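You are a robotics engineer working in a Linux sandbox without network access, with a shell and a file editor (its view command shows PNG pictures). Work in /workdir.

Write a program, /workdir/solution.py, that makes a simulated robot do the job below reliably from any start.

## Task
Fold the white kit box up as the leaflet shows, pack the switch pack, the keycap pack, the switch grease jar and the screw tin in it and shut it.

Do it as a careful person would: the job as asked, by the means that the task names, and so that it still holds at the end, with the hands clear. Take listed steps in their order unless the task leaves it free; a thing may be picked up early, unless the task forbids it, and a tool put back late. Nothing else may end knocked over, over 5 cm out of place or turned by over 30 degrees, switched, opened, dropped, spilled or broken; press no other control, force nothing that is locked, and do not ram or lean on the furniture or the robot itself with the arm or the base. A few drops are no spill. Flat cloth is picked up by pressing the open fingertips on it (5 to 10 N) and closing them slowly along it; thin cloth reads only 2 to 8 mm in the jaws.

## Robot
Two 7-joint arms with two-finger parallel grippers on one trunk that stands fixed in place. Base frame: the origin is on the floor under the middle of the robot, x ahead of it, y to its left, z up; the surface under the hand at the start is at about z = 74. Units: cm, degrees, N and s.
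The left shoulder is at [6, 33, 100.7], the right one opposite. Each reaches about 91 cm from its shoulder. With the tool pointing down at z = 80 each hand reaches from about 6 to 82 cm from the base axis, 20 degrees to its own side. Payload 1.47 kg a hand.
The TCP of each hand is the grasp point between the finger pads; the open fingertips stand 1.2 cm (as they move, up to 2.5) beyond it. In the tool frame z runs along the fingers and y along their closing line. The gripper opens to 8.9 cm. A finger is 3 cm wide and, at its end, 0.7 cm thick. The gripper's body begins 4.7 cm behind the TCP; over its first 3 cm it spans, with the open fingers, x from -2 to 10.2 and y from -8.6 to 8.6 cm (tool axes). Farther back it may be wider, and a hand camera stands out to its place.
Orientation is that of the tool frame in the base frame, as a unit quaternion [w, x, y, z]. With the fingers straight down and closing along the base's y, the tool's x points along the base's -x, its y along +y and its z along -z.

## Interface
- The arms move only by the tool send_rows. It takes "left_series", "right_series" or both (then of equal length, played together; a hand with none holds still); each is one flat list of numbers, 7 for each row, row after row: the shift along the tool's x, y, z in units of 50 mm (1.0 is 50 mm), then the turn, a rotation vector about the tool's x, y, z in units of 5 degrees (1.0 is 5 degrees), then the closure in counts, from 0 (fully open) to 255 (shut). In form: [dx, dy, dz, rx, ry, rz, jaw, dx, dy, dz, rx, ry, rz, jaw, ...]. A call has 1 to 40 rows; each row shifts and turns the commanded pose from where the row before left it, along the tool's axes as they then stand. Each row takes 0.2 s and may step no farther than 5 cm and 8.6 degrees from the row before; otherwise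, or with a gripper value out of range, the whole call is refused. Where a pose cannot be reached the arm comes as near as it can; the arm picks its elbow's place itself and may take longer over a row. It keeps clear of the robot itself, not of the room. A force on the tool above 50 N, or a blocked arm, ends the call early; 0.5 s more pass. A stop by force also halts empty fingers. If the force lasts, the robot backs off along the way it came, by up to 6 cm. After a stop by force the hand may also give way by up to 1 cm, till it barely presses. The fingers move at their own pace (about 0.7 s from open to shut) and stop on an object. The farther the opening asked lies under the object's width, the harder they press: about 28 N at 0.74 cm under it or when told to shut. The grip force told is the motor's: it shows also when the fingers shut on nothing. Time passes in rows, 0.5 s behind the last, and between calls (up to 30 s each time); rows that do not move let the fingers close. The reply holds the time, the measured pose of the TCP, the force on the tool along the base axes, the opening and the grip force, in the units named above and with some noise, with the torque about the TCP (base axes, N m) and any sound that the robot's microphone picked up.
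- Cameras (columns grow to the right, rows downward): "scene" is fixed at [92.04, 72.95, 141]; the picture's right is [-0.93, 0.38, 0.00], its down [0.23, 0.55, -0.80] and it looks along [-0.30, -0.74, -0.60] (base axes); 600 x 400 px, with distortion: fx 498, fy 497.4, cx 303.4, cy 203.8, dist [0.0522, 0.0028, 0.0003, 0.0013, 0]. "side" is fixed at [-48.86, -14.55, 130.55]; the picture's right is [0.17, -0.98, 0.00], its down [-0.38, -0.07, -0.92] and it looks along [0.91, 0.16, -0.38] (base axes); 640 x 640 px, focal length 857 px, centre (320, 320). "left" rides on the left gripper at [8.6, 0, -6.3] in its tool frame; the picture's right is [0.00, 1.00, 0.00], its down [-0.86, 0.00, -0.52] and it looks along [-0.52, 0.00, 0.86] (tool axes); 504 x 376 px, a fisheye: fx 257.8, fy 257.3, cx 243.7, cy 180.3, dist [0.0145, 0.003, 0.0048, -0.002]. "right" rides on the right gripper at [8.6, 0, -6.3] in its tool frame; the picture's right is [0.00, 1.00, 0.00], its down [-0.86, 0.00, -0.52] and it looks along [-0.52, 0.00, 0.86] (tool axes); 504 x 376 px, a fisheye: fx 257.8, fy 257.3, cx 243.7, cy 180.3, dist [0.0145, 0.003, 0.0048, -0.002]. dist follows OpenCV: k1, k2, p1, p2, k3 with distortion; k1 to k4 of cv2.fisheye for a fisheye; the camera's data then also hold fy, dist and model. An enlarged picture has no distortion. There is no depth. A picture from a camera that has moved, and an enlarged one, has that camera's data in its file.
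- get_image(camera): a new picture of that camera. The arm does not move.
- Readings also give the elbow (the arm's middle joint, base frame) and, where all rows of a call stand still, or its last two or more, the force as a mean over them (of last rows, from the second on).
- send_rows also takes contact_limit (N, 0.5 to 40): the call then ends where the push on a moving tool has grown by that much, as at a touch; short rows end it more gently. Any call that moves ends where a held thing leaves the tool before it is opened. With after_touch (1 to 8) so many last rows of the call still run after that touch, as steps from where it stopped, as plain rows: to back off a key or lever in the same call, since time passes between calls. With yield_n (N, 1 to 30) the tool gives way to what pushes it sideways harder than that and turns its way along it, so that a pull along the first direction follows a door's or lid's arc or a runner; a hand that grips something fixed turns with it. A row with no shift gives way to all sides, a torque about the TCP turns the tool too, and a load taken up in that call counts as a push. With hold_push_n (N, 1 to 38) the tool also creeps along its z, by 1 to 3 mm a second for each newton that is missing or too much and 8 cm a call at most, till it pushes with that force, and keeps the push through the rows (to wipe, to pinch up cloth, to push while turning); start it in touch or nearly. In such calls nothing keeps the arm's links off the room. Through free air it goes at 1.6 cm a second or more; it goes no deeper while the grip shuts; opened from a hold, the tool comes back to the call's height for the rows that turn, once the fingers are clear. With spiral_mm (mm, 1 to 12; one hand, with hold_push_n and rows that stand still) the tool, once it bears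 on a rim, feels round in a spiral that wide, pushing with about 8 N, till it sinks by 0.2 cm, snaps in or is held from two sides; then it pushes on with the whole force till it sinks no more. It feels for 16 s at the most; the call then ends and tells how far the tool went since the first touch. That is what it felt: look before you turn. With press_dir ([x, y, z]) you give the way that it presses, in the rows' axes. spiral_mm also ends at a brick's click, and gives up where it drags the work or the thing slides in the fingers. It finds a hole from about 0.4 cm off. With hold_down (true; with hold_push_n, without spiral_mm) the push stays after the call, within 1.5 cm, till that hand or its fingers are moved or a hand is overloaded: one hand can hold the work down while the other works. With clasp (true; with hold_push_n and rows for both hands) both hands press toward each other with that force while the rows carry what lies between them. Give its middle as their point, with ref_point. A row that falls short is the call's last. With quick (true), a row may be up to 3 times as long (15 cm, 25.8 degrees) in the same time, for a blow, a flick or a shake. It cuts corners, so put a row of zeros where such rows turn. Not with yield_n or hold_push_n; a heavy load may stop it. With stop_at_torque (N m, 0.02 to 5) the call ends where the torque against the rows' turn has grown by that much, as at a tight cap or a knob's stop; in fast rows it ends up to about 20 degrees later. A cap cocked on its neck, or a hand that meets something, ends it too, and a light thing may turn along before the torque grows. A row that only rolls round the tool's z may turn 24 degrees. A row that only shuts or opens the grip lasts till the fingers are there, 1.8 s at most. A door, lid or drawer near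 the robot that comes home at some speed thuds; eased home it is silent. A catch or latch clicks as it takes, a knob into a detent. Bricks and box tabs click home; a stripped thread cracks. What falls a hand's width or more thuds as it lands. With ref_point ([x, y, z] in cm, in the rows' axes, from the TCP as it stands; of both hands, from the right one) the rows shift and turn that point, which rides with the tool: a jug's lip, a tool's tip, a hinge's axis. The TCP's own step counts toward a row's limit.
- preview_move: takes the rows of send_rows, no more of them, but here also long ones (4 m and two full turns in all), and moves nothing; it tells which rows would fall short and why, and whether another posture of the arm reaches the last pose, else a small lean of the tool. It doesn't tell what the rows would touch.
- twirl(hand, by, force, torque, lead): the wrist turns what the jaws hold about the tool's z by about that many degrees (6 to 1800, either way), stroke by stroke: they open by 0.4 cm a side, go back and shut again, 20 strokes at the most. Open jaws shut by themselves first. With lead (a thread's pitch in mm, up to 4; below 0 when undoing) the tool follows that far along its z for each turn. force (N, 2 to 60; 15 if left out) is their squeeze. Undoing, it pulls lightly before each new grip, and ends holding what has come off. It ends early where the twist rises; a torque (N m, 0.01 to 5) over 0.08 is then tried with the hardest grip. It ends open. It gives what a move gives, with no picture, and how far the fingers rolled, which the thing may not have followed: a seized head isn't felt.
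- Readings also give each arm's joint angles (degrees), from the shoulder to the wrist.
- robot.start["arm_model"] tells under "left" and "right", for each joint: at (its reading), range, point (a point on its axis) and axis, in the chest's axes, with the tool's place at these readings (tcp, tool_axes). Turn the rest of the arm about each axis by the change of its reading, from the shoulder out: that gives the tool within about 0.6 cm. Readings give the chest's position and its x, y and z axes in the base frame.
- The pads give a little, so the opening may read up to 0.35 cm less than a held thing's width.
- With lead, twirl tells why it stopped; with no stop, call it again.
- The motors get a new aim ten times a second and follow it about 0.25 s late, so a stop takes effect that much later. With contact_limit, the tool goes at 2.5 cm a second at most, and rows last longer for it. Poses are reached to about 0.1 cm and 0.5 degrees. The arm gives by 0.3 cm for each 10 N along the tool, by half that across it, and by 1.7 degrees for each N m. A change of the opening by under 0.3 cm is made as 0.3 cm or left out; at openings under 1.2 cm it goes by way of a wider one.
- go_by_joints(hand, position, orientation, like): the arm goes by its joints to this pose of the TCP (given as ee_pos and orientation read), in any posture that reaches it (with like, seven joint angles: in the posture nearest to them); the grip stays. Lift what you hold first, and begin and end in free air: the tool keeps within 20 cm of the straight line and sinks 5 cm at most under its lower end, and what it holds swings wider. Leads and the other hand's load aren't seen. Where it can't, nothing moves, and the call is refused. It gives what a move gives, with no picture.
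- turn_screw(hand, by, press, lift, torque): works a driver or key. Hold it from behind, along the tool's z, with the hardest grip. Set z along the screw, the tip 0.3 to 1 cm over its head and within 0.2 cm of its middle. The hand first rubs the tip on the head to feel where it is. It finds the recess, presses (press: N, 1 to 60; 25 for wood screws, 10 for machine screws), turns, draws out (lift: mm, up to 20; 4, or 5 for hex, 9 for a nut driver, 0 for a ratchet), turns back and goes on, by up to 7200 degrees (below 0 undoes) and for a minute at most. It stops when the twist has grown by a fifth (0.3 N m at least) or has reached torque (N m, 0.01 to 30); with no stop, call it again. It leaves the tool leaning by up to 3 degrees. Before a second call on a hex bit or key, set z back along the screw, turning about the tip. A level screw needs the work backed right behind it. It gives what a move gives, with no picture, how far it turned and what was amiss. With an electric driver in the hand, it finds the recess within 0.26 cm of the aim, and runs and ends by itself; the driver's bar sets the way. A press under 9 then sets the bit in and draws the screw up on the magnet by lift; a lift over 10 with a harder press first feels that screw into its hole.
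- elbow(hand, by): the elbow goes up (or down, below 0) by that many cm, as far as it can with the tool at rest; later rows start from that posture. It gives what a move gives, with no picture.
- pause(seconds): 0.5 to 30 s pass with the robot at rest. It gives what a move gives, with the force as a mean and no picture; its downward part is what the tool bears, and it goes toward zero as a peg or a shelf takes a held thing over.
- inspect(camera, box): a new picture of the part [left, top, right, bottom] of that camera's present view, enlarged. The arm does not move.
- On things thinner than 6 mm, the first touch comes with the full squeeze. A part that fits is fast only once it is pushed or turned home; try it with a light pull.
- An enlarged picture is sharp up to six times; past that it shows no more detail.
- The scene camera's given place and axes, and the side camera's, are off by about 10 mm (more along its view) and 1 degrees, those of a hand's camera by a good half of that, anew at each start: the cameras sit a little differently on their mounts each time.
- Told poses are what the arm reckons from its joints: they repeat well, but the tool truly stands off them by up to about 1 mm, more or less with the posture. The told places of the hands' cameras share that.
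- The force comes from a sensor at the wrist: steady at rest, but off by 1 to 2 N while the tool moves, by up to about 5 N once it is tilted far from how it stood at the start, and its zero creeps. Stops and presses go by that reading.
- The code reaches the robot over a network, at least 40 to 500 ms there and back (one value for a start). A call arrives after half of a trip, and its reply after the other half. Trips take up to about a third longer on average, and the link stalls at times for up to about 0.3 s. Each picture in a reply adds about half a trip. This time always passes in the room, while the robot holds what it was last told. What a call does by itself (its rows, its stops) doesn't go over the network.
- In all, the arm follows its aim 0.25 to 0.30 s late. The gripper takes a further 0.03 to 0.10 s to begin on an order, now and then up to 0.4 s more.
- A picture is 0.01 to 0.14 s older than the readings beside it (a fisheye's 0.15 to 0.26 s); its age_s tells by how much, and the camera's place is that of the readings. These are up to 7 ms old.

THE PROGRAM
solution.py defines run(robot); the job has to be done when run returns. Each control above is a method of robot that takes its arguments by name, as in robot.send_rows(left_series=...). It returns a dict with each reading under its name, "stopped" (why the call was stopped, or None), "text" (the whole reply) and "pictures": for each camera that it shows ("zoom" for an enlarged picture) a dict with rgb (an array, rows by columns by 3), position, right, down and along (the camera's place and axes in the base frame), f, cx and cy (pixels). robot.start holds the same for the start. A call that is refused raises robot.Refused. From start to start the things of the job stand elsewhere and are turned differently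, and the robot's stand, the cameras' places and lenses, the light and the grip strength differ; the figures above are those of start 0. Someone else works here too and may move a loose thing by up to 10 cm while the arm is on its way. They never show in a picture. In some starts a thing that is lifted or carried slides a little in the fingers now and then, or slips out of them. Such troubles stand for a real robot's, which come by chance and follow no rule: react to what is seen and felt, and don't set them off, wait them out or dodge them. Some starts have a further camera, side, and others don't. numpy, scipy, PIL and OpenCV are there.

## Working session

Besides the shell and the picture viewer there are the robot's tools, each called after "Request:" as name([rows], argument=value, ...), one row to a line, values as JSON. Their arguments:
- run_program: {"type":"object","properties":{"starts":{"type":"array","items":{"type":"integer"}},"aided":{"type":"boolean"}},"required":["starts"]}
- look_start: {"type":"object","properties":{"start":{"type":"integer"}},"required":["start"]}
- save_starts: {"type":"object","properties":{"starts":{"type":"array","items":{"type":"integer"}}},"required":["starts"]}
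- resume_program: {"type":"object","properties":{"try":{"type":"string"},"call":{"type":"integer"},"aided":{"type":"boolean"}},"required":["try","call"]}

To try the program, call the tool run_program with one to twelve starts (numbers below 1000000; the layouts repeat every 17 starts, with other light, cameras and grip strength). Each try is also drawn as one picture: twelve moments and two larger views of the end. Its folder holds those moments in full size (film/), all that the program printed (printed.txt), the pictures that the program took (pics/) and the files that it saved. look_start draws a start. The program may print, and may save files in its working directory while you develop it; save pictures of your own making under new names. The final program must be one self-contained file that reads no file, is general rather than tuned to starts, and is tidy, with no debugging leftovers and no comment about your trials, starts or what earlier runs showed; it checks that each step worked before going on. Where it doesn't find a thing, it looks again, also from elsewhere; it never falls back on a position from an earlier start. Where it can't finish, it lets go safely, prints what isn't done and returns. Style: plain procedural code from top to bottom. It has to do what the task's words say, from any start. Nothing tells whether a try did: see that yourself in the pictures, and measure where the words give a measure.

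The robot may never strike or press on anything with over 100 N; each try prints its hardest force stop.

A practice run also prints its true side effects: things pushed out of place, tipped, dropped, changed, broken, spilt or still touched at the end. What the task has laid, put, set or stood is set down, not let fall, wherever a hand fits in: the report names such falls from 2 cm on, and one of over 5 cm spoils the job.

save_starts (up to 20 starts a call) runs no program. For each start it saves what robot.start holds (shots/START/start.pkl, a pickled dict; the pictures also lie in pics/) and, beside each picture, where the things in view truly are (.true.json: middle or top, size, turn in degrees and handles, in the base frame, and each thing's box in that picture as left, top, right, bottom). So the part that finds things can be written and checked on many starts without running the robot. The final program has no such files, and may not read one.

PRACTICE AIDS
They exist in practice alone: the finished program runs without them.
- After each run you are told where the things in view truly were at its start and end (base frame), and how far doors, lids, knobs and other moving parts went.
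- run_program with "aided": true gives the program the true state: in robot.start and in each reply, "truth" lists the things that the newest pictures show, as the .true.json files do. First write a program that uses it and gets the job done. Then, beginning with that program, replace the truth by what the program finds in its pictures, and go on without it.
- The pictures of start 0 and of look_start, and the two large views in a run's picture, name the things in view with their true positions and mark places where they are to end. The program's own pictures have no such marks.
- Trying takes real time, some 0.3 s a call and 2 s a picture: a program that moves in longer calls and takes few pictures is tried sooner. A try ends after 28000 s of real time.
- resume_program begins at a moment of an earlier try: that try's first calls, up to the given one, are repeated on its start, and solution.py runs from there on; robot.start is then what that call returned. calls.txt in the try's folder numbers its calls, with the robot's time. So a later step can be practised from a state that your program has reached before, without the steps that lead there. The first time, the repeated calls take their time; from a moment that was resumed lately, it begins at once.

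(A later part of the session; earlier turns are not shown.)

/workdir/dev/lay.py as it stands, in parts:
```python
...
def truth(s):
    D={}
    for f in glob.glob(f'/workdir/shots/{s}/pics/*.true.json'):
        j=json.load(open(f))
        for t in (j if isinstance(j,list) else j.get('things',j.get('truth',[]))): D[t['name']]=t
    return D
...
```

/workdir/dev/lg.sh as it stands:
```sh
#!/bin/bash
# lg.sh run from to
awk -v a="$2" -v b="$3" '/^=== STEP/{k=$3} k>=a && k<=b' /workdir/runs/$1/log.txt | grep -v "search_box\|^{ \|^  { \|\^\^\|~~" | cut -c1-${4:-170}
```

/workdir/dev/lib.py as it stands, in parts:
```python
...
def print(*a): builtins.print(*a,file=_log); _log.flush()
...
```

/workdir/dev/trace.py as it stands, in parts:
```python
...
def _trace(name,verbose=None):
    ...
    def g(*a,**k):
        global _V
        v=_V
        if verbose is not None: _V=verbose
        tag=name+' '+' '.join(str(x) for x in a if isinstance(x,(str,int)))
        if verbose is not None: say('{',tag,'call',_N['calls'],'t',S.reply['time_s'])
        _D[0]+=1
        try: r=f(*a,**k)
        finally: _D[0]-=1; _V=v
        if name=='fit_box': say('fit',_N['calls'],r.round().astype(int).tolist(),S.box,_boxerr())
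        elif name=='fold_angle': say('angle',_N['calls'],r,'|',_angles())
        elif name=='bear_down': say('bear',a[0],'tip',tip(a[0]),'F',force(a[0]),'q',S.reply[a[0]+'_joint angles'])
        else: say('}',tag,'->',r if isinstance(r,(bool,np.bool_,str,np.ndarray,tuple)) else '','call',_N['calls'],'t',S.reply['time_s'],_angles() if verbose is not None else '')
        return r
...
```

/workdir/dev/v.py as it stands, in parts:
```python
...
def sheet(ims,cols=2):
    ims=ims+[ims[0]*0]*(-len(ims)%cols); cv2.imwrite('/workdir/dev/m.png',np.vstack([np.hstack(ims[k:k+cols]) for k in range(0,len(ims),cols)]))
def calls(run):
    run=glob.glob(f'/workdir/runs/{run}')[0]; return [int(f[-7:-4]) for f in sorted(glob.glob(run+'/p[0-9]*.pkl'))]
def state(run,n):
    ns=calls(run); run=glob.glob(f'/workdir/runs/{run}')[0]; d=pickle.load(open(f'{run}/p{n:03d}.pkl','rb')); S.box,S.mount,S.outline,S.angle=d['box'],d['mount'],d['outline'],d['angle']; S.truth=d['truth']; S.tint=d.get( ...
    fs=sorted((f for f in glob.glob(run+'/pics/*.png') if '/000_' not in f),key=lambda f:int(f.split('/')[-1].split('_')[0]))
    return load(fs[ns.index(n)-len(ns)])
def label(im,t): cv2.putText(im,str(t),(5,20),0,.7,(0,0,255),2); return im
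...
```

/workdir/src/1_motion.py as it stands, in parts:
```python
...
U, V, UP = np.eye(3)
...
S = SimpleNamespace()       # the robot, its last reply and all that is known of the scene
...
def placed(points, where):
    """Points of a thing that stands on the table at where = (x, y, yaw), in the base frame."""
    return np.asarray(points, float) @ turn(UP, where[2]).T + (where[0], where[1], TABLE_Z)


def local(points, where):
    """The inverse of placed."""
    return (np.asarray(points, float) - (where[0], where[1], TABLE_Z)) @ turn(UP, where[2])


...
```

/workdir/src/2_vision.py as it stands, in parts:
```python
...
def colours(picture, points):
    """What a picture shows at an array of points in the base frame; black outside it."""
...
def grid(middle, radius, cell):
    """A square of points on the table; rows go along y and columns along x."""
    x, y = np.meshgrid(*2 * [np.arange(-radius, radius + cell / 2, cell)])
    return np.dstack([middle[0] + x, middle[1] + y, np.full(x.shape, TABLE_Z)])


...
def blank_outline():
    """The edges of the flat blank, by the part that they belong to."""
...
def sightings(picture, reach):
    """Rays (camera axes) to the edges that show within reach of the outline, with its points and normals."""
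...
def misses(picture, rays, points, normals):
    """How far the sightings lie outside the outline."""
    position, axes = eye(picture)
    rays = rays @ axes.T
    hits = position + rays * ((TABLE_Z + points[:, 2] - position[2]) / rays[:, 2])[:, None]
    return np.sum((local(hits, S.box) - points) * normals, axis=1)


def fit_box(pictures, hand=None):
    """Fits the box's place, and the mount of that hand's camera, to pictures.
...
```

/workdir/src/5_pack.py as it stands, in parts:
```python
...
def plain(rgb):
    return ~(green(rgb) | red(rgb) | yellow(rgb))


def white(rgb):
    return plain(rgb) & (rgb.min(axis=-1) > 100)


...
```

Request:
run_program(starts=[15,1,13,4], aided=true)

```text
start 15: the program ran to its end; ended at 101 s after 61 calls; force stops 0; side effects: pb switches is still touched; picture: runs/059_start15/film.png
truly, at the start (base frame, cm): white kit box middle [55.5, -7.6, 74.1], turned -157.0 degrees; switch pack middle [74.5, 23.6, 74.9], turned 94.0 degrees; white kit box inside top [55.6, -7.8, 74.3], turned -157.0 degrees; keycap pack middle [82.1, 11.1, 74.8], turned -25.0 degrees; switch grease jar middle [75.4, 7.6, 75.0], turned -103.0 degrees; screw tin middle [91.0, 22.0, 74.8], turned 138.0 degrees; white kit box right side middle [43.9, -12.6, 74.1], turned to 0.0 degrees (shut 90.0, open 0.0); white kit box right back ear middle [47.3, -20.4, 74.1], turned to 0.0 degrees (shut 90.0, open 0.0); white kit box right front ear middle [40.5, -4.6, 74.1], turned to -0.0 degrees (shut 90.0, open 0.0); white kit box right lid wing middle [51.7, -27.7, 74.1], turned to 0.0 degrees (shut 90.0, open 0.0); white kit box back wall middle [58.9, -15.5, 74.1], turned to -0.0 degrees (shut 90.0, open 0.0); white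 kit box front wall middle [52.1, 0.3, 74.1], turned to -0.0 degrees (shut 90.0, open 0.0); white kit box wall top middle [51.0, 2.8, 74.1], turned to -0.0 degrees (shut 90.0, open 0.0); white kit box lid middle [62.1, -22.9, 74.1], turned to -0.0 degrees (shut 90.0, open 0.0); white kit box inner wall middle [49.9, 5.2, 74.1], turned to -0.0 degrees (shut 90.0, open 0.0); white kit box lid flap middle [65.1, -29.9, 74.1], turned to 0.0 degrees (shut 90.0, open 0.0)
truly, at the end (base frame, cm): white kit box middle [55.5, -7.6, 74.1], turned -157.0 degrees; switch pack middle [71.9, 5.0, 85.6], turned 109.0 degrees; white kit box inside top [55.6, -7.8, 74.3], turned -157.0 degrees; keycap pack middle [82.1, 11.1, 74.8], turned -25.0 degrees; switch grease jar middle [75.4, 7.6, 75.0], turned -103.0 degrees; screw tin middle [91.0, 22.0, 74.8], turned 138.0 degrees; white kit box left front ear middle [63.6, 5.4, 74.1], turned to -0.0 degrees (shut 90.0, open 0.0); white kit box left side middle [67.0, -2.6, 74.1], turned to 0.0 degrees (shut 90.0, open 0.0); white kit box left back ear middle [70.4, -10.5, 74.1], turned to 0.0 degrees (shut 90.0, open 0.0); white kit box right lid wing middle [51.7, -27.7, 74.1], turned to 0.0 degrees (shut 90.0, open 0.0); white kit box right back ear middle [47.3, -20.4, 74.1], turned to 0.0 degrees (shut 90.0, open 0.0); white kit box front wall middle [52.1, 0.3, 74.1], turned to -0.0 degrees (shut 90.0, open 0.0); white kit box wall top middle [51.0, 2.8, 74.1], turned to -0.0 degrees (shut 90.0, open 0.0); white kit box inner wall middle [49.9, 5.2, 74.1], turned to -0.0 degrees (shut 90.0, open 0.0); kit box leaflet middle [98.1, 0.9, 87.3], turned -135.0 degrees; white kit box left lid wing middle [72.7, -18.6, 74.1], turned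 to 0.0 degrees (shut 90.0, open 0.0)
truly, parts that move: white kit box right side turns from 90 (shut) to 0 (open) degrees: 0 at the start, 0 to 0 on the way, 0 at the end; white kit box right back ear turns from 90 (shut) to 0 (open) degrees: 0 at the start, 0 to 0 on the way, 0 at the end; white kit box right front ear turns from 90 (shut) to 0 (open) degrees: -0 at the start, -0 to -0 on the way, -0 at the end; white kit box right lid wing turns from 90 (shut) to 0 (open) degrees: 0 at the start, 0 to 0 on the way, 0 at the end; white kit box back wall turns from 90 (shut) to 0 (open) degrees: -0 at the start, -0 to -0 on the way, -0 at the end; white kit box front wall turns from 90 (shut) to 0 (open) degrees: -0 at the start, -0 to -0 on the way, -0 at the end; white kit box wall top turns from 90 (shut) to 0 (open) degrees: -0 at the start, -0 to -0 on the way, -0 at the end; white kit box lid turns from 90 (shut) to 0 (open) degrees: -0 at the start, -0 to -0 on the way, -0 at the end

start 1: the program ran to its end; ended at 263 s after 174 calls; force stops 0; side effects: none; picture: runs/059_start1/film.png
truly, at the start (base frame, cm): white kit box middle [57.2, -13.8, 74.1], turned -135.0 degrees; switch pack middle [80.0, 8.3, 74.9], turned -21.0 degrees; white kit box inside top [57.3, -13.9, 74.3], turned -135.0 degrees; keycap pack middle [66.4, 7.5, 74.8], turned 141.0 degrees; switch grease jar middle [86.8, 14.8, 75.0], turned -174.0 degrees; screw tin middle [75.9, -1.9, 74.8], turned -38.0 degrees; white kit box right front ear middle [42.1, -16.5, 74.1], turned to -0.0 degrees (shut 90.0, open 0.0); white kit box right side middle [48.3, -22.7, 74.1], turned to 0.0 degrees (shut 90.0, open 0.0); white kit box front wall middle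 [51.1, -7.7, 74.1], turned to -0.0 degrees (shut 90.0, open 0.0); white kit box wall top middle [49.2, -5.8, 74.1], turned to -0.0 degrees (shut 90.0, open 0.0); white kit box right back ear middle [54.3, -28.7, 74.1], turned to 0.0 degrees (shut 90.0, open 0.0); white kit box inner wall middle [47.3, -3.9, 74.1], turned to -0.0 degrees (shut 90.0, open 0.0); white kit box back wall middle [63.2, -19.9, 74.1], turned to -0.0 degrees (shut 90.0, open 0.0); white kit box right lid wing middle [61.0, -33.9, 74.1], turned to 0.0 degrees (shut 90.0, open 0.0); white kit box left front ear middle [59.9, 1.3, 74.1], turned to -0.0 degrees (shut 90.0, open 0.0); white kit box lid middle [68.9, -25.6, 74.1], turned to -0.0 degrees (shut 90.0, open 0.0)
truly, at the end (base frame, cm): white kit box middle [57.2, -13.8, 74.1], turned -135.0 degrees; switch pack middle [61.3, -10.1, 75.2], turned -45.0 degrees; white kit box inside top [57.3, -13.9, 74.3], turned -135.0 degrees; keycap pack middle [58.4, -13.8, 75.1], turned 135.0 degrees; switch grease jar middle [86.8, 14.8, 75.0], turned -174.0 degrees; screw tin middle [75.9, -1.9, 74.8], turned -38.0 degrees; white kit box right lid wing middle [61.0, -33.9, 74.1], turned to 0.0 degrees (shut 90.0, open 0.0); white kit box right back ear middle [54.3, -28.7, 74.1], turned to 0.0 degrees (shut 90.0, open 0.0); kit box leaflet middle [101.5, 0.2, 87.3], turned -133.0 degrees; white kit box lid middle [68.9, -25.6, 74.1], turned to -0.0 degrees (shut 90.0, open 0.0); white kit box right side middle [48.3, -22.7, 74.1], turned to 0.0 degrees (shut 90.0, open 0.0); white kit box lid flap middle [74.3, -31.0, 74.1], turned to -0.0 degrees (shut 90.0, open 0.0); white kit box left front ear middle [59.9, 1.3, 74.2], turned to 0.0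 degrees (shut 90.0, open 0.0); white kit box left side middle [66.1, -4.9, 74.2], turned to 0.0 degrees (shut 90.0, open 0.0); white kit box back wall middle [63.2, -19.9, 74.1], turned to 0.0 degrees (shut 90.0, open 0.0); yellow tall keycap middle [101.5, 38.5, 74.6], turned -137.0 degrees
truly, parts that move: white kit box right front ear turns from 90 (shut) to 0 (open) degrees: -0 at the start, -0 to -0 on the way, 0 at the end; white kit box right side turns from 90 (shut) to 0 (open) degrees: 0 at the start, 0 to 0 on the way, 0 at the end; white kit box front wall turns from 90 (shut) to 0 (open) degrees: -0 at the start, -0 to -0 on the way, 0 at the end; white kit box wall top turns from 90 (shut) to 0 (open) degrees: -0 at the start, -0 to -0 on the way, -0 at the end; white kit box right back ear turns from 90 (shut) to 0 (open) degrees: 0 at the start, 0 to 0 on the way, 0 at the end; white kit box inner wall turns from 90 (shut) to 0 (open) degrees: -0 at the start, -0 to -0 on the way, -0 at the end; white kit box back wall turns from 90 (shut) to 0 (open) degrees: -0 at the start, -0 to -0 on the way, 0 at the end; white kit box right lid wing turns from 90 (shut) to 0 (open) degrees: 0 at the start, 0 to 0 on the way, 0 at the end

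start 13: the program ran to its end; ended at 199 s after 131 calls; force stops 0; side effects: none; picture: runs/059_start13/film.png
truly, at the start (base frame, cm): white kit box middle [43.1, -17.9, 74.1], turned -80.0 degrees; switch pack middle [36.7, 7.1, 74.9], turned 129.0 degrees; white kit box inside top [43.3, -17.9, 74.3], turned -80.0 degrees; keycap pack middle [46.4, 5.8, 74.8], turned -97.0 degrees; switch grease jar middle [53.8, 22.8, 75.0], turned 82.0 degrees; screw tin middle [53.0, 5.3, 74.8], turned 20.0 degrees; white kit box front wall middle [34.6, -19.5, 74.1], turned to -0.0 degrees (shut 90.0, open 0.0); kit box leaflet middle [68.5, 20.9, 87.3], turned -89.0 degrees; white kit box wall top middle [32.0, -19.9, 74.1], turned to -0.0 degrees (shut 90.0, open 0.0); white kit box right side middle [45.4, -30.3, 74.1], turned to 0.0 degrees (shut 90.0, open 0.0); white kit box back wall middle [51.5, -16.3, 74.1], turned to -0.0 degrees (shut 90.0, open 0.0); white kit box inner wall middle [29.3, -20.4, 74.1], turned to -0.0 degrees (shut 90.0, open 0.0); white kit box right front ear middle [36.8, -31.8, 74.1], turned to -0.0 degrees (shut 90.0, open 0.0); white kit box right back ear middle [53.7, -28.7, 74.1], turned to 0.0 degrees (shut 90.0, open 0.0); white kit box left side middle [40.8, -5.5, 74.1], turned to 0.0 degrees (shut 90.0, open 0.0); white kit box left front ear middle [32.2, -7.1, 74.1], turned to -0.0 degrees (shut 90.0, open 0.0)
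truly, at the end (base frame, cm): white kit box middle [43.1, -17.9, 74.1], turned -80.0 degrees; switch pack middle [42.4, -12.4, 75.2], turned -169.0 degrees; white kit box inside top [43.3, -17.9, 74.3], turned -80.0 degrees; keycap pack middle [43.8, -17.0, 75.1], turned 10.0 degrees; switch grease jar middle [53.8, 22.8, 75.0], turned 82.0 degrees; screw tin middle [53.0, 5.3, 74.8], turned 20.0 degrees; white kit box left side middle [40.8, -5.5, 74.2], turned to 0.0 degrees (shut 90.0, open 0.0); white kit box left back ear middle [49.2, -4.0, 74.2], turned to 0.0 degrees (shut 90.0, open 0.0); white kit box back wall middle [51.5, -16.3, 74.1], turned to 0.0 degrees (shut 90.0, open 0.0); white kit box right lid wing middle [61.8, -26.1, 74.2], turned to -0.0 degrees (shut 90.0, open 0.0); white kit box right back ear middle [53.7, -28.7, 74.2], turned to 0.0 degrees (shut 90.0, open 0.0); white kit box left front ear middle [32.2, -7.1, 74.2], turned to -0.0 degrees (shut 90.0, open 0.0); white kit box front wall middle [34.6, -19.5, 74.1], turned to -0.0 degrees (shut 90.0, open 0.0); white kit box left lid wing middle [57.6, -3.6, 74.1], turned to 0.0 degrees (shut 90.0, open 0.0); white kit box lid middle [59.4, -14.9, 74.1], turned to -0.0 degrees (shut 90.0, open 0.0); white kit box wall top middle [32.0, -19.9, 74.1], turned to -0.0 degrees (shut 90.0, open 0.0)
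truly, parts that move: white kit box front wall turns from 90 (shut) to 0 (open) degrees: -0 at the start, -0 to -0 on the way, -0 at the end; white kit box wall top turns from 90 (shut) to 0 (open) degrees: -0 at the start, -0 to -0 on the way, -0 at the end; white kit box right side turns from 90 (shut) to 0 (open) degrees: 0 at the start, 0 to 0 on the way, 0 at the end; white kit box back wall turns from 90 (shut) to 0 (open) degrees: -0 at the start, -0 to -0 on the way, 0 at the end; white kit box inner wall turns from 90 (shut) to 0 (open) degrees: -0 at the start, -0 to -0 on the way, -0 at the end; white kit box right front ear turns from 90 (shut) to 0 (open) degrees: -0 at the start, -0 to -0 on the way, -0 at the end; white kit box right back ear turns from 90 (shut) to 0 (open) degrees: 0 at the start, 0 to 0 on the way, 0 at the end; white kit box left side turns from 90 (shut) to 0 (open) degrees: 0 at the start, 0 to 0 on the way, 0 at the end

start 4: the program ran to its end; ended at 281 s after 165 calls; force stops 0; side effects: none; picture: runs/059_start4/film.png
truly, at the start (base frame, cm): white kit box middle [44.7, -11.1, 74.1], turned -138.0 degrees; switch pack middle [62.7, 4.8, 74.9], turned -118.0 degrees; white kit box inside top [44.8, -11.2, 74.3], turned -138.0 degrees; keycap pack middle [63.4, 23.6, 74.8], turned 49.0 degrees; switch grease jar middle [59.2, 13.8, 75.0], turned 123.0 degrees; screw tin middle [69.0, 16.3, 74.8], turned -104.0 degrees; white kit box back wall middle [50.4, -17.5, 74.1], turned to -0.0 degrees (shut 90.0, open 0.0); white kit box right back ear middle [41.0, -25.8, 74.1], turned to 0.0 degrees (shut 90.0, open 0.0); white kit box lid middle [55.8, -23.4, 74.1], turned to -0.0 degrees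 (shut 90.0, open 0.0); white kit box right side middle [35.3, -19.5, 74.1], turned to 0.0 degrees (shut 90.0, open 0.0); white kit box right lid wing middle [47.5, -31.3, 74.1], turned to 0.0 degrees (shut 90.0, open 0.0); white kit box front wall middle [38.9, -4.7, 74.1], turned to -0.0 degrees (shut 90.0, open 0.0); white kit box lid flap middle [60.9, -29.1, 74.1], turned to 0.0 degrees (shut 90.0, open 0.0); white kit box left back ear middle [59.7, -9.0, 74.1], turned to 0.0 degrees (shut 90.0, open 0.0); white kit box right front ear middle [29.5, -13.0, 74.1], turned to -0.0 degrees (shut 90.0, open 0.0); white kit box left lid wing middle [64.5, -16.0, 74.1], turned to 0.0 degrees (shut 90.0, open 0.0)
truly, at the end (base frame, cm): white kit box middle [44.7, -11.1, 74.1], turned -138.0 degrees; switch pack middle [48.6, -7.5, 75.2], turned 133.0 degrees; white kit box inside top [44.8, -11.2, 74.3], turned -138.0 degrees; keycap pack middle [45.5, -10.9, 75.1], turned 133.0 degrees; switch grease jar middle [39.7, -13.0, 75.3], turned 97.0 degrees; screw tin middle [42.1, -15.9, 75.1], turned -122.0 degrees; white kit box front wall middle [38.9, -4.7, 74.2], turned to 0.0 degrees (shut 90.0, open 0.0); white kit box right lid wing middle [47.5, -31.3, 74.1], turned to 0.0 degrees (shut 90.0, open 0.0); white kit box wall top middle [37.1, -2.7, 74.2], turned to -0.0 degrees (shut 90.0, open 0.0); white kit box back wall middle [50.4, -17.5, 74.1], turned to 0.0 degrees (shut 90.0, open 0.0); white kit box inner wall middle [35.3, -0.7, 74.2], turned to -0.0 degrees (shut 90.0, open 0.0); white kit box right side middle [35.3, -19.5, 74.2], turned to 0.0 degrees (shut 90.0, open 0.0); white kit box left side middle [54.0, -2.7, 74.2], turned to 0.0 degrees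 (shut 90.0, open 0.0); white kit box right back ear middle [41.0, -25.8, 74.2], turned to 0.0 degrees (shut 90.0, open 0.0); white kit box right front ear middle [29.5, -13.0, 74.2], turned to 0.0 degrees (shut 90.0, open 0.0); white kit box left front ear middle [48.1, 3.8, 74.2], turned to -0.0 degrees (shut 90.0, open 0.0)
truly, parts that move: white kit box back wall turns from 90 (shut) to 0 (open) degrees: -0 at the start, -0 to -0 on the way, 0 at the end; white kit box right back ear turns from 90 (shut) to 0 (open) degrees: 0 at the start, 0 to 0 on the way, 0 at the end; white kit box lid turns from 90 (shut) to 0 (open) degrees: -0 at the start, -0 to -0 on the way, -0 at the end; white kit box right side turns from 90 (shut) to 0 (open) degrees: 0 at the start, 0 to 0 on the way, 0 at the end; white kit box right lid wing turns from 90 (shut) to 0 (open) degrees: 0 at the start, 0 to 0 on the way, 0 at the end; white kit box front wall turns from 90 (shut) to 0 (open) degrees: -0 at the start, -0 to -0 on the way, 0 at the end; white kit box lid flap turns from 90 (shut) to 0 (open) degrees: 0 at the start, 0 to 0 on the way, -0 at the end; white kit box left back ear turns from 90 (shut) to 0 (open) degrees: 0 at the start, 0 to 0 on the way, 0 at the end
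```

```bash
cd /workdir; dev/lg.sh 059_start15 2 3 200 | tail -32; echo; dev/lg.sh 059_start1 2 3 170 | grep -v "^ *\. " | tail -62
```

```text
        [1.02, 0.99, 0.  ],
        [1.02, 0.99, 0.98],
        ...,
        [0.  , 0.  , 0.  ],
        [0.  , 0.  , 0.  ],
        [1.02, 0.99, 0.  ]]], shape=(376, 504, 3), dtype=float32), 'hand': 'left'}]) call 56 t 93.5 
    >> 57 ['left hand out of reach, approached as far as the arm can: row 6 (row 6: the arm is stretched; short by 1.8 cm and 1.0 degrees)']
    . 57 l 7 tip [-20.49  -4.55   6.7 ] F [-0.04 -0.09 -0.3 ] w 3.61 
  } stow switch pack -> False call 57 t 95.5 
    >> 58 ['left hand out of reach, approached as far as the arm can: row 1 (row 1: the arm is stretched; short by 2.3 cm and 0.0 degrees)']
    . 58 l 11 tip [-20.38  -4.64   7.82] F [-0.14  0.17 -0.2 ] w 3.61 
    >> 59 ['left hand out of reach, approached as far as the arm can: row 1 (row 1: the arm is stretched; short by 2.0 cm and 0.0 degrees)']
    . 59 l 3 tip [-20.31  -4.72   9.61] F [-0.08 -0.18  0.  ] w 3.61 
    { unfold_arm left call 59 t 98.3
    } unfold_arm left ->  call 60 t 100.1 
    >> 61 ['left hand out of reach, approached as far as the arm can: row 1 (row 1: the arm is stretched; short by 2.5 cm and 0.0 degrees)']
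    . 61 l 10 tip [-20.16  -4.87  10.84] F [-0.04 -0.09 -0.1 ] w 3.61 
 g
    try: r=f(*a,**k)
  File "solution.py", line 1086, in take
    place, overview = find_thing(name)
  File "solution.py", line 1025, in find_thing
    picture = look("left", np.array([u, 15, 17]), camera, S.table)
  File "solution.py", line 520, in look
    hover(hand, point, camera, where)
  File "solution.py", line 516, in hover
    travel(hand, goal, point[2] + TIP)
  File "solution.py", line 269, in travel
    raise Stuck(f"the {hand} hand could not get to its place ({why})")
<run_path>.Stuck: the left hand could not get to its place (out of reach)

END {'calls': 61, 'pics': 12} t 101.2 real 112 

        [1.09, 1.12, 2.37],
        ...,
        [0.  , 0.  , 0.  ],
        [0.  , 1.12, 1.18],
        [0.  , 1.12, 1.18]]], shape=(376, 504, 3), dtype=float32), 'hand': 'left'}]) call 92 t 142.6 
    fit 95 [[56, 36]] [  57.06  -13.86 -135.03] err(-0.14,0.06,0.0)
    { set_down  call 95 t 145.4
    } set_down  -> True call 99 t 156.4 
  } stow keycap pack -> True call 99 t 156.4 
} pack keycap pack ->  call 99 t 156.4 
fit 105 [[42, 32], [69, 9]] [  57.12  -13.75 -135.15] err(-0.02,0.09,0.1)
    spot 108 switch grease jar [86.83 14.91 86.82  3.16  2.63] e [0.03 0.11] yaw 81 [86.8, 14.8, 75.0] 0
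    grip namespace(camera=array([ 0.34, -0.94,  0.  ]), lean=40, width=np.float64(3.1620023250579834), direct=False)
    { unfold_arm left call 111 t 173.7
    } unfold_arm left ->  call 112 t 174.6 
    spot 115 switch grease jar None  [86.8, 14.8, 75.0] 0
  } take switch grease jar ->  call 115 t 177.7 
    spot 118 switch grease jar [ 86.78  15.01 146.31   3.08   2.77] e [-0.02  0.21] yaw -40 [86.8, 14.8, 75.0] 0
    grip namespace(camera=array([-0.64, -0.77,  0.  ]), lean=40, width=np.float64(3.0767064094543457), direct=False)
    { unfold_arm left call 121 t 188.7
    } unfold_arm left ->  call 122 t 189.5 
    spot 125 switch grease jar None  [86.8, 14.8, 75.0] 0
  } take switch grease jar ->  call 125 t 192.7 
    spot 129 switch grease jar [86.92 14.93 93.58  3.12  2.56] e [0.12 0.13] yaw 88 [86.8, 14.8, 75.0] 0
    grip namespace(camera=array([ 0.34, -0.94,  0.  ]), lean=45, width=np.float64(3.1181886196136475), direct=False)
    { unfold_arm left call 132 t 205.0
    } unfold_arm left ->  call 133 t 205.8 
    spot 136 switch grease jar None  [86.8, 14.8, 75.0] 0
  } take switch grease jar ->  call 136 t 209.1 
    spot 140 switch grease jar [86.91 14.94 90.    3.15  2.53] e [0.11 0.14] yaw 84 [86.8, 14.8, 75.0] 0
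    grip namespace(camera=array([ 0.34, -0.94,  0.  ]), lean=45, width=np.float64(3.153109073638916), direct=False)
    { unfold_arm left call 143 t 221.7
    } unfold_arm left ->  call 144 t 222.8 
    spot 147 switch grease jar None  [86.8, 14.8, 75.0] 0
  } take switch grease jar ->  call 147 t 226.0 
    spot 150 switch grease jar [86.84 14.92 90.    3.16  2.54] e [0.04 0.12] yaw 84 [86.8, 14.8, 75.0] 0
    grip namespace(camera=array([ 0.34, -0.94,  0.  ]), lean=45, width=np.float64(3.163865089416504), direct=False)
    { unfold_arm left call 153 t 237.5
    } unfold_arm left ->  call 154 t 238.3 
    spot 158 switch grease jar None  [86.8, 14.8, 75.0] 0
  } take switch grease jar ->  call 158 t 242.3 
    spot 162 switch grease jar [86.94 14.97 90.    3.06  2.53] e [0.14 0.17] yaw 84 [86.8, 14.8, 75.0] 0
    grip namespace(camera=array([-0.17, -0.98,  0.  ]), lean=35, width=np.float64(3.0553536415100098), direct=False)
    spot 166 switch grease jar None  [86.8, 14.8, 75.0] 0
  } take switch grease jar ->  call 166 t 253.0 
    spot 170 switch grease jar [86.91 14.82 87.27  3.25  2.62] e [0.11 0.02] yaw 81 [86.8, 14.8, 75.0] 0
    grip namespace(camera=array([-0.34, -0.94,  0.  ]), lean=35, width=np.float64(3.2512760162353516), direct=False)
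    spot 174 switch grease jar None  [86.8, 14.8, 75.0] 0
  } take switch grease jar ->  call 174 t 262.5 
Traceback (most recent call last):
  File "solution.py", line 1303, in run
    exec(name+'()' if name.isidentifier() else name,globals())
  File "<string>", line 1, in <module>
  File "solution.py", line 1178, in pack_things
    pack(name)
  File "solution.py", line 1281, in g
    try: r=f(*a,**k)
  File "solution.py", line 1171, in pack
    raise Stuck(f"the {name} could not be packed")
<run_path>.Stuck: the switch grease jar could not be packed

END {'calls': 174, 'pics': 36} t 262.5 real 309 
```

```bash
cd /workdir; dev/lg.sh 059_start13 2 3 170 | grep -v "^ *\. " | tail -16; echo;  dev/lg.sh 059_start4 2 3 150 | grep "spot\|grip\|>>\|fit" | tail -40
```

```text
  File "<string>", line 1, in <module>
  File "solution.py", line 1178, in pack_things
    pack(name)
  File "solution.py", line 1281, in g
    try: r=f(*a,**k)
  File "solution.py", line 1164, in pack
    taken = take(name)
  File "solution.py", line 1281, in g
    try: r=f(*a,**k)
  File "solution.py", line 1086, in take
    place, overview = find_thing(name)
  File "solution.py", line 1029, in find_thing
    raise Stuck(f"the {name} was not found")
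<run_path>.Stuck: the switch grease jar was not found

END {'calls': 131, 'pics': 29} t 198.7 real 231 

fit 50 [[24, 26], [22, 5]] [  44.42  -10.86 -137.49] err(-0.04,0.37,-0.5)
    spot 53 switch pack [63.    5.03 63.43  6.62  3.6 ] e [0.3  0.23] yaw 1 [62.7, 4.8, 74.9] 0
    grip namespace(camera=array([1., 0., 0.]), lean=0, width=np.float64(3.603879928588867), direct=np.True_)
    spot 57 switch pack [62.6   4.69 63.43  6.43  3.58] e [-0.1  -0.11] yaw 1 [62.7, 4.8, 74.9] 0
    grip namespace(camera=array([1., 0., 0.]), lean=0, width=np.float64(3.5777089595794678), direct=np.True_)
    fit 64 [[66, 40]] [  44.09  -11.09 -136.43] err(-0.43,0.43,-1.6)
fit 73 [[22, 30], [22, 5]] [  44.44  -10.85 -137.55] err(-0.02,0.36,-0.4)
    spot 76 keycap pack [63.16 23.96 51.34  5.87  3.98] e [-0.24  0.36] yaw 2 [63.4, 23.6, 74.8] 0
    grip namespace(camera=array([-0., -1.,  0.]), lean=0, width=np.float64(5.865417003631592), direct=np.True_)
    spot 80 keycap pack [63.51 23.77 51.34  6.17  4.09] e [0.11 0.17] yaw 2 [63.4, 23.6, 74.8] 0
    grip namespace(camera=array([-0., -1.,  0.]), lean=0, width=np.float64(6.168862819671631), direct=np.True_)
    fit 87 [[65, 40]] [  44.09  -11.09 -136.46] err(-0.43,0.43,-1.5)
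fit 96 [[26, 26], [27, 4]] [  44.43  -10.84 -137.57] err(-0.02,0.38,-0.4)
    spot 99 switch grease jar None  [59.2, 13.8, 75.0] 0
    spot 102 switch grease jar None  [59.2, 13.8, 75.0] 0
    spot 106 switch grease jar [ 59.12  14.79 121.61   2.44   2.12] e [-0.08  0.99] yaw -1 [59.2, 13.8, 75.0] 0
    grip namespace(camera=array([-0.94,  0.34,  0.  ]), lean=0, width=np.float64(2.435466766357422), direct=True)
    spot 110 switch grease jar None  [59.2, 13.8, 75.0] 0
    spot 113 switch grease jar None  [59.2, 13.8, 75.0] 0
    spot 116 switch grease jar [59.25 13.66 63.43  2.49  2.16] e [ 0.05 -0.14] yaw -60 [59.2, 13.8, 75.0] 0
    grip namespace(camera=array([-0., -1.,  0.]), lean=0, width=np.float64(2.494274139404297), direct=True)
    spot 121 switch grease jar [59.07 14.05 90.    2.7   2.31] e [-0.13  0.25] yaw -33 [59.2, 13.8, 75.0] 0
    grip namespace(camera=array([-0.34, -0.94,  0.  ]), lean=0, width=np.float64(2.698026418685913), direct=True)
    fit 128 [[67, 40]] [  44.09  -11.09 -136.49] err(-0.43,0.43,-1.5)
fit 138 [[25, 28], [26, 5]] [  44.45  -10.83 -137.6 ] err(-0.00,0.37,-0.4)
    spot 141 screw tin [68.97 16.77 45.    3.82  3.75] e [-0.03  0.47] yaw -31 [69.0, 16.3, 74.8] 0
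    grip namespace(camera=array([-0.5 , -0.87,  0.  ]), lean=0, width=np.float64(3.8183770179748535), direct=True)
    spot 145 screw tin [69.31 16.34 90.    3.7   3.7 ] e [0.31 0.04] yaw 14 [69.0, 16.3, 74.8] 0
    grip namespace(camera=array([-0.64, -0.77,  0.  ]), lean=0, width=np.float64(3.700000286102295), direct=True)
    spot 149 screw tin [69.19 16.36 90.    3.7   3.7 ] e [0.19 0.06] yaw 14 [69.0, 16.3, 74.8] 0
    grip namespace(camera=array([-0.5 , -0.87,  0.  ]), lean=0, width=np.float64(3.6999993324279785), direct=True)
    fit 156 [[65, 40]] [  44.1   -11.09 -136.43] err(-0.43,0.42,-1.6)
fit 165 [[25, 31], [26, 5]] [  44.43  -10.84 -137.53] err(-0.02,0.37,-0.5)
```

```bash
cd /workdir; sed -i "s/r if isinstance(r,(bool,np.bool_,str,np.ndarray,tuple)) else ''/r if isinstance(r,(bool,np.bool_,str,np.ndarray)) else ''/" dev/trace.py; for s in 4 1 13 15; do dev/lg.sh 059_start$s 0 1 150 | grep "fit\|>>\|unfold" | tail -5; echo; done; cat > /tmp/a.py <<'E'
exec(open('/workdir/dev/v.py').read())
ims=[]
for r,ns in (('059_start1',(108,115,166)),('059_start4',(99,110,121,145)),('059_start13',calls('059_start13')[-9:-7]),('059_start15',())):
    for n in ns:
        p=state(r,n); t=S.truth['switch grease jar' if n!=145 else 'screw tin']
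        rgb=colours(p,grid(t['centre'],5,.1)+2*UP)
        im=cv2.resize(np.uint8(rgb[...,::-1].clip(0,255)),None,fx=3,fy=3); m=cv2.resize(np.uint8(np.dstack([plain(rgb)*255,white(rgb)*255,(rgb.max(axis=2)<90)*255])),None,fx=3,fy=3)
        print(r,n,[rgb[50,50+k].round().astype(int).tolist() for k in (-22,-18,-15,-14,-11,11,14,15,18,22)])
        ims.append(label(np.vstack([im,m]),n))
sheet(ims,5)
E
python3 /tmp/a.py
```

```text
  } unfold_arm right ->  call 18 t 33.5 
  fit 22 [[74, 47], [92, 23], [89, 47]] [  44.54  -11.17 -136.41] err(-0.17,0.06,-1.6)
  } unfold_arm left ->  call 28 t 52.1 
  } unfold_arm left ->  call 38 t 74.4 
  fit 44 [[84, 46], [93, 43], [80, 30], [42, 1]] [  44.56  -11.5  -136.12] err(-0.38,-0.19,-1.9)

  fit 3 [[19, 15]] [ 74.55   1.26 134.99] err(1.61,22.92,90.0)
  } unfold_arm right ->  call 6 t 10.9 
  fit 15 [[56, 41], [85, 23], [78, 43]] [  57.11  -13.84 -134.84] err(-0.09,0.03,-0.2)
  } unfold_arm left ->  call 20 t 37.3 
  fit 32 [[54, 38], [76, 42], [69, 36], [56, 38]] [  57.04  -13.85 -134.82] err(-0.15,0.08,-0.2)

  } unfold_arm right ->  call 6 t 9.7 
  fit 17 [[56, 42], [79, 20], [78, 41]] [ 43.15 -17.77 -79.16] err(0.12,-0.08,-0.8)
  } unfold_arm left ->  call 22 t 39.5 
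  } unfold_arm left ->  call 33 t 62.0 
  fit 39 [[75, 40], [78, 37], [79, 38], [57, 37]] [ 43.16 -17.86 -79.16] err(0.03,-0.07,-0.8)

  } unfold_arm right ->  call 6 t 12.5 
  fit 16 [[47, 39], [78, 18], [77, 39]] [  55.39   -7.71 -156.13] err(-0.14,-0.06,-0.9)
} unfold_arm right ->  call 20 t 34.5 
  } unfold_arm left ->  call 24 t 44.5 
  fit 37 [[76, 42], [85, 42], [72, 38], [49, 29]] [  55.38   -7.74 -156.43] err(-0.16,-0.08,-0.6)

059_start1 108 [[81, 107, 108], [43, 54, 52], [141, 142, 142], [199, 200, 202], [223, 224, 226], [186, 187, 190], [77, 93, 93], [87, 111, 112], [87, 117, 116], [90, 121, 120]]
059_start1 115 [[76, 101, 102], [48, 61, 61], [132, 131, 132], [225, 226, 228], [233, 234, 235], [219, 220, 223], [81, 93, 93], [91, 112, 114], [94, 121, 122], [97, 128, 126]]
059_start1 166 [[79, 105, 105], [81, 100, 102], [98, 97, 98], [220, 221, 224], [231, 232, 234], [226, 227, 231], [72, 82, 82], [93, 115, 114], [90, 119, 117], [95, 124, 123]]
059_start4 99 [[83, 115, 119], [83, 115, 118], [81, 104, 108], [83, 97, 101], [202, 204, 206], [219, 219, 220], [169, 171, 175], [128, 132, 136], [57, 75, 78], [77, 109, 113]]
059_start4 110 [[66, 94, 96], [64, 90, 93], [64, 89, 92], [64, 88, 91], [84, 86, 88], [187, 190, 189], [190, 190, 190], [180, 182, 183], [85, 90, 94], [66, 93, 95]]
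059_start4 121 [[78, 109, 112], [76, 106, 109], [80, 104, 106], [68, 86, 88], [196, 197, 198], [191, 192, 190], [144, 145, 146], [66, 67, 70], [31, 39, 40], [25, 37, 40]]
059_start4 145 [[68, 93, 95], [68, 91, 94], [144, 155, 159], [201, 207, 212], [187, 189, 189], [188, 189, 189], [186, 188, 190], [188, 189, 190], [202, 202, 203], [82, 97, 100]]
059_start13 102 [[83, 114, 116], [74, 94, 97], [144, 146, 148], [208, 209, 211], [222, 223, 223], [166, 169, 170], [71, 88, 89], [82, 105, 108], [81, 111, 114], [83, 113, 116]]
059_start13 105 [[59, 82, 84], [58, 78, 81], [76, 80, 82], [119, 119, 121], [199, 200, 199], [197, 198, 197], [63, 66, 68], [53, 61, 64], [56, 76, 77], [64, 87, 89]]
```

View /workdir/dev/m.png

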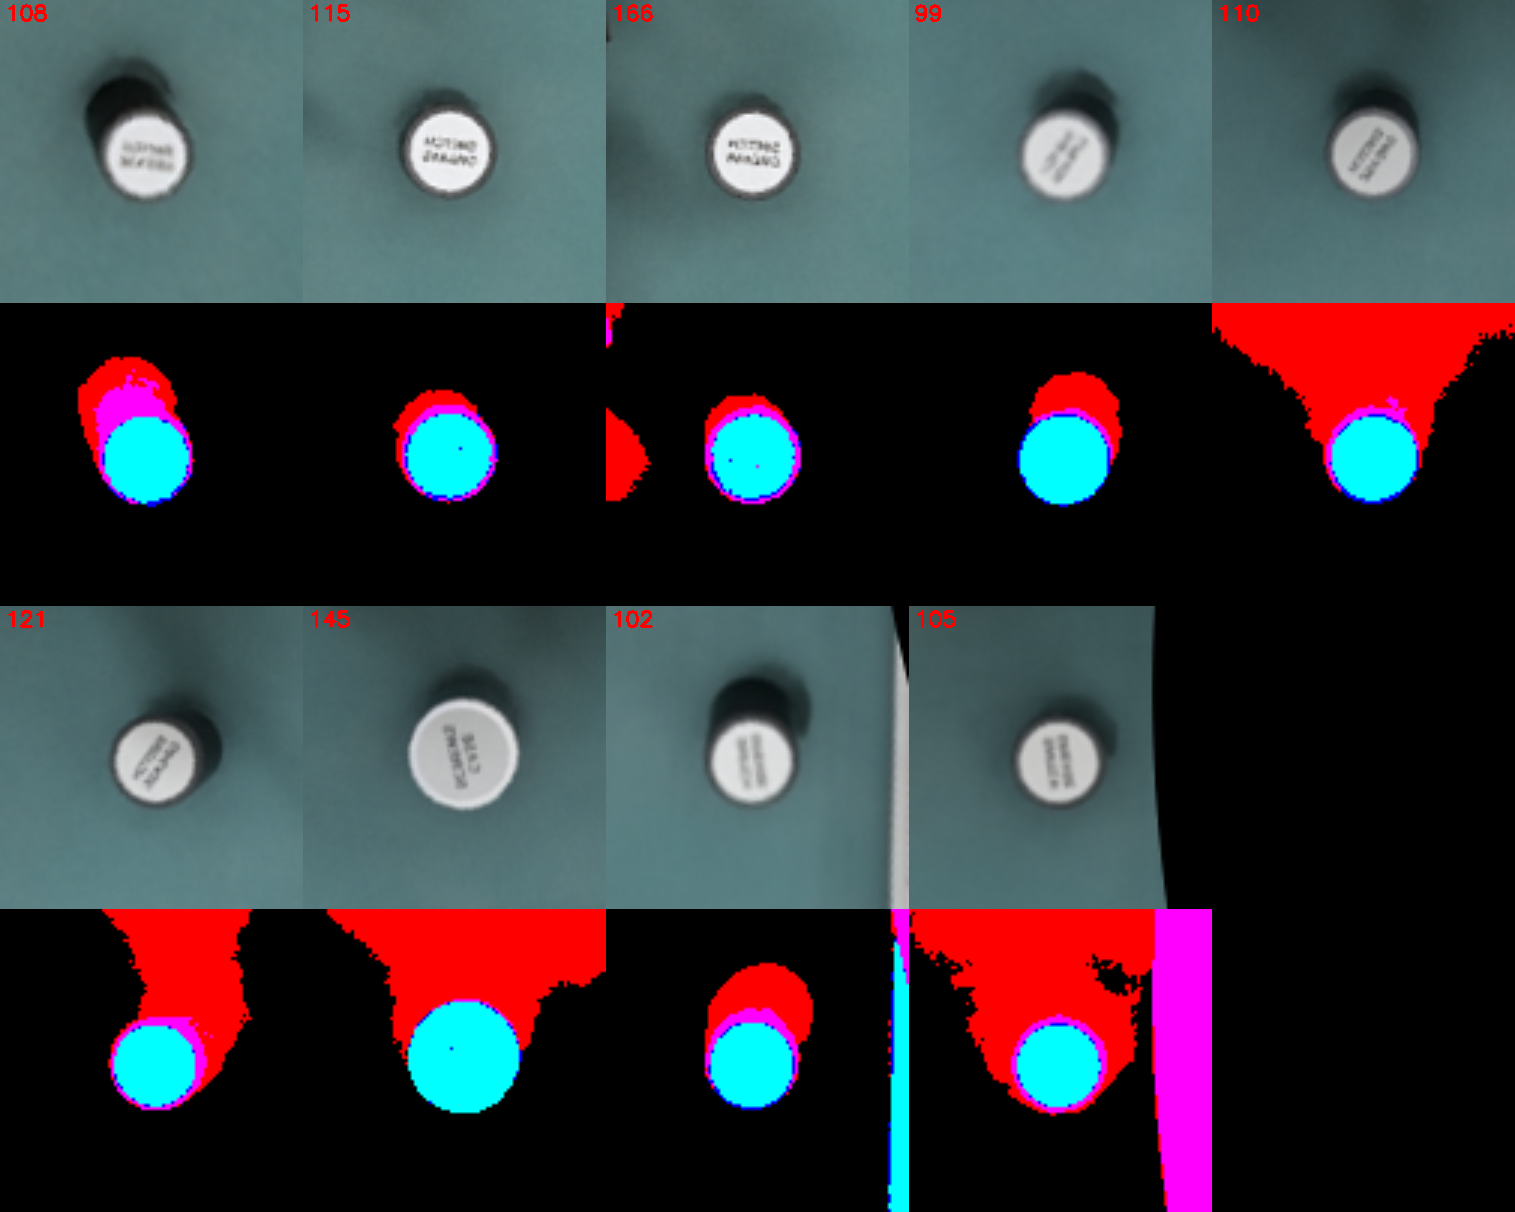

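```bash
cd /workdir; cat > /tmp/c.py <<'E'
exec(open('/workdir/dev/v.py').read())
MID={'':(0,0),' lid flap':(0,24.3),' inner wall':(0,-13.95),' lid':(0,16.65),' right side':(12.575,0),' left side':(-12.575,0),' wall top':(0,-11.3),' front wall':(0,-8.6),' back wall':(0,8.6)}
def truebox(T):
    P=[(MID[k],T['white kit box'+k]['centre'][:2]) for k in MID if 'white kit box'+k in T]
    b=T['white kit box']
    r=least_squares(lambda w:np.concatenate([placed((*m,0),w)[:2]-c for m,c in P]),[*b['centre'][:2],b['yaw']]); return r.x
def err(tb): return np.r_[local([*tb[:2],74],S.box)[:2],(tb[2]-S.box[2]+180)%360-180]
if __name__=='__main__':
  for s in (4,1,13,15):
    r=f'059_start{s}'; ns=calls(r)[:11]; ps=[state(r,n) for n in ns]; tb=truebox(S.truth); S.outline=blank_outline()
    print(s,[(p['hand'][0],local(p['position'],tb).round().astype(int).tolist()) for p in ps])
    R=[p for p in ps if p['hand']=='right']; L=[p for p in ps if p['hand']=='left']
    for tag,h,v in (('R3','right',R[1:4]),('R3+start','right',R[:4]),('R3+look','right',R[1:5]),('Rall','right',R[:5]),('L3','left',L[:3]),('L4','left',L[:4])):
        S.box=tb+(.3,-.3,1); S.mount={'left':np.zeros(6),'right':np.zeros(6)}
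        sup=fit_box(v,h); e=err(tb); m=S.mount[h].copy()
        sg=[sightings(p,.4) for p in v]; res=[np.median(abs(misses(p,*x))) for p,x in zip(v,sg)]
        w=R[4] if h=='right' else L[3]; fit_box([w]); print('  ',tag,e,'mount',m,'res',np.round(res,3),'lookout',err(tb))
E
python3 /tmp/c.py
```

```text
4 [('r', [11, 2, 30]), ('r', [-9, 4, 28]), ('r', [0, 17, 28]), ('r', [16, 6, 26]), ('l', [-3, 21, 27]), ('l', [-16, 8, 26]), ('l', [-2, -3, 26]), ('r', [27, 24, 26]), ('r', [27, 24, 26]), ('l', [0, 7, 26]), ('l', [-25, 2, 26])]
   R3 [-0.16  0.02 -1.71] mount [-0.74  0.3  -1.43 -0.04  1.44 -1.57] res [0.04 0.04 0.04] lookout [-0.45  0.43 -1.67]
   R3+start [-0.   -0.05  0.26] mount [-0.33  0.22 -1.46 -0.12  0.47  0.13] res [0.08 0.04 0.04 0.04] lookout [ 0.14 -0.16  0.29]
   R3+look [-0.03 -0.05 -0.18] mount [-0.39  0.27 -1.45 -0.02  0.65 -0.26] res [0.04 0.04 0.04 0.04] lookout [-0.02 -0.02 -0.14]
   Rall [-0.04 -0.02 -0.22] mount [-0.42  0.27 -1.44 -0.05  0.71 -0.29] res [0.08 0.04 0.04 0.04 0.04] lookout [-0.01 -0.   -0.18]
   L3 [-0.06 -0.22 -0.39] mount [ 0.02 -0.38  0.88  0.49  0.51 -0.43] res [0.01 0.04 0.04] lookout [ 0.1  -0.15 -0.4 ]
   L4 [ 0.04 -0.21  0.1 ] mount [ 0.12 -0.39  0.86  0.5   0.29 -0.  ] res [0.04 0.04 0.04 0.04] lookout [ 0.04 -0.17  0.08]
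1 [('r', [20, -13, 33]), ('r', [-9, 4, 28]), ('r', [0, 18, 28]), ('r', [16, 6, 26]), ('l', [-2, 16, 29]), ('l', [-15, 5, 26]), ('l', [-2, -5, 23]), ('r', [28, 23, 26]), ('r', [28, 23, 26]), ('l', [0, 6, 26]), ('l', [-23, 6, 27])]
   R3 [-0.08  0.01 -0.3 ] mount [-0.09  0.38  0.27  0.51  0.23 -0.51] res [0.04 0.04 0.04] lookout [-0.14  0.05 -0.3 ]
   R3+start [-0.05 -0.    0.04] mount [-0.03  0.37  0.27  0.5   0.08 -0.23] res [0.04 0.04 0.04 0.04] lookout [-0.05 -0.05  0.02]
   R3+look [-0.06 -0.   -0.09] mount [-0.07  0.38  0.27  0.5   0.17 -0.33] res [0.04 0.04 0.04 0.04] lookout [-0.08 -0.01 -0.09]
   Rall [-0.05 -0.   -0.05] mount [-0.06  0.39  0.27  0.53  0.14 -0.31] res [0.04 0.04 0.04 0.04 0.04] lookout [-0.07 -0.02 -0.06]
   L3 [-0.13  0.06 -0.31] mount [-0.08 -0.    0.45  0.23 -0.38 -0.3 ] res [0.04 0.04 0.04] lookout [ 0.04  0.13 -0.24]
   L4 [-0.01  0.08  0.08] mount [ 0.02 -0.04  0.44  0.18 -0.58  0.01] res [0.04 0.04 0.04 0.04] lookout [-0.01  0.11  0.12]
13 [('r', [1, -11, 34]), ('r', [-9, 4, 28]), ('r', [0, 17, 28]), ('r', [16, 6, 26]), ('l', [-3, 22, 26]), ('l', [-16, 8, 26]), ('l', [-2, -3, 26]), ('r', [27, 23, 26]), ('r', [27, 23, 26]), ('l', [0, 7, 26]), ('l', [-20, 14, 26])]
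   R3 [ 0.12 -0.11 -0.33] mount [ 0.66  0.12 -0.56 -0.36 -0.34 -0.45] res [0.04 0.04 0.04] lookout [ 0.03 -0.08 -0.41]
   R3+start [ 0.1  -0.09 -0.6 ] mount [ 0.62  0.14 -0.55 -0.35 -0.23 -0.7 ] res [0.04 0.04 0.04 0.04] lookout [-0.04  0.01 -0.7 ]
   R3+look [ 0.14 -0.13 -0.06] mount [ 0.68  0.17 -0.55 -0.28 -0.43 -0.21] res [0.04 0.04 0.04 0.04] lookout [ 0.12 -0.15 -0.13]
   Rall [ 0.13 -0.12 -0.1 ] mount [ 0.69  0.15 -0.54 -0.31 -0.43 -0.23] res [0.04 0.04 0.04 0.04 0.04] lookout [ 0.11 -0.14 -0.16]
   L3 [ 0.13 -0.1   0.26] mount [ 0.74 -0.    0.1  -0.68 -0.06  0.14] res [0.01 0.04 0.04] lookout [ 0.06 -0.04  0.32]
   L4 [ 0.09 -0.11 -0.01] mount [ 0.68  0.    0.1  -0.67  0.08 -0.09] res [0.03 0.04 0.04 0.04] lookout [ 0.09 -0.05  0.03]
15 [('r', [22, -1, 36]), ('r', [-9, 4, 28]), ('r', [1, 18, 28]), ('r', [16, 6, 26]), ('l', [0, 19, 28]), ('l', [-14, 6, 26]), ('l', [-1, -3, 25]), ('r', [28, 23, 26]), ('r', [28, 23, 26]), ('l', [0, 7, 26]), ('l', [-22, 1, 26])]
   R3 [-0.12 -0.06 -0.53] mount [ 0.12  0.11  0.8  -0.25  0.28 -0.25] res [0.04 0.04 0.04] lookout [-0.19  0.04 -0.35]
   R3+start [-0.09 -0.08 -0.18] mount [ 0.2   0.09  0.8  -0.29  0.1   0.03] res [0.04 0.04 0.04 0.04] lookout [-0.1  -0.06 -0.03]
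   R3+look [-0.07 -0.1  -0.02] mount [ 0.23  0.12  0.8  -0.22  0.02  0.16] res [0.04 0.04 0.04 0.04] lookout [-0.05 -0.1   0.14]
   Rall [-0.08 -0.09 -0.05] mount [ 0.21  0.1   0.79 -0.27  0.06  0.12] res [0.04 0.04 0.04 0.04 0.04] lookout [-0.06 -0.08  0.08]
   L3 [-0.15 -0.12 -0.22] mount [0.68 0.27 2.08 0.26 0.12 0.42] res [0.   0.01 0.  ] lookout [-0.06 -0.01 -0.09]
   L4 [-0.09 -0.1   0.01] mount [0.72 0.27 2.08 0.27 0.02 0.61] res [0.   0.04 0.   0.04] lookout [-0.09 -0.01  0.13]
```

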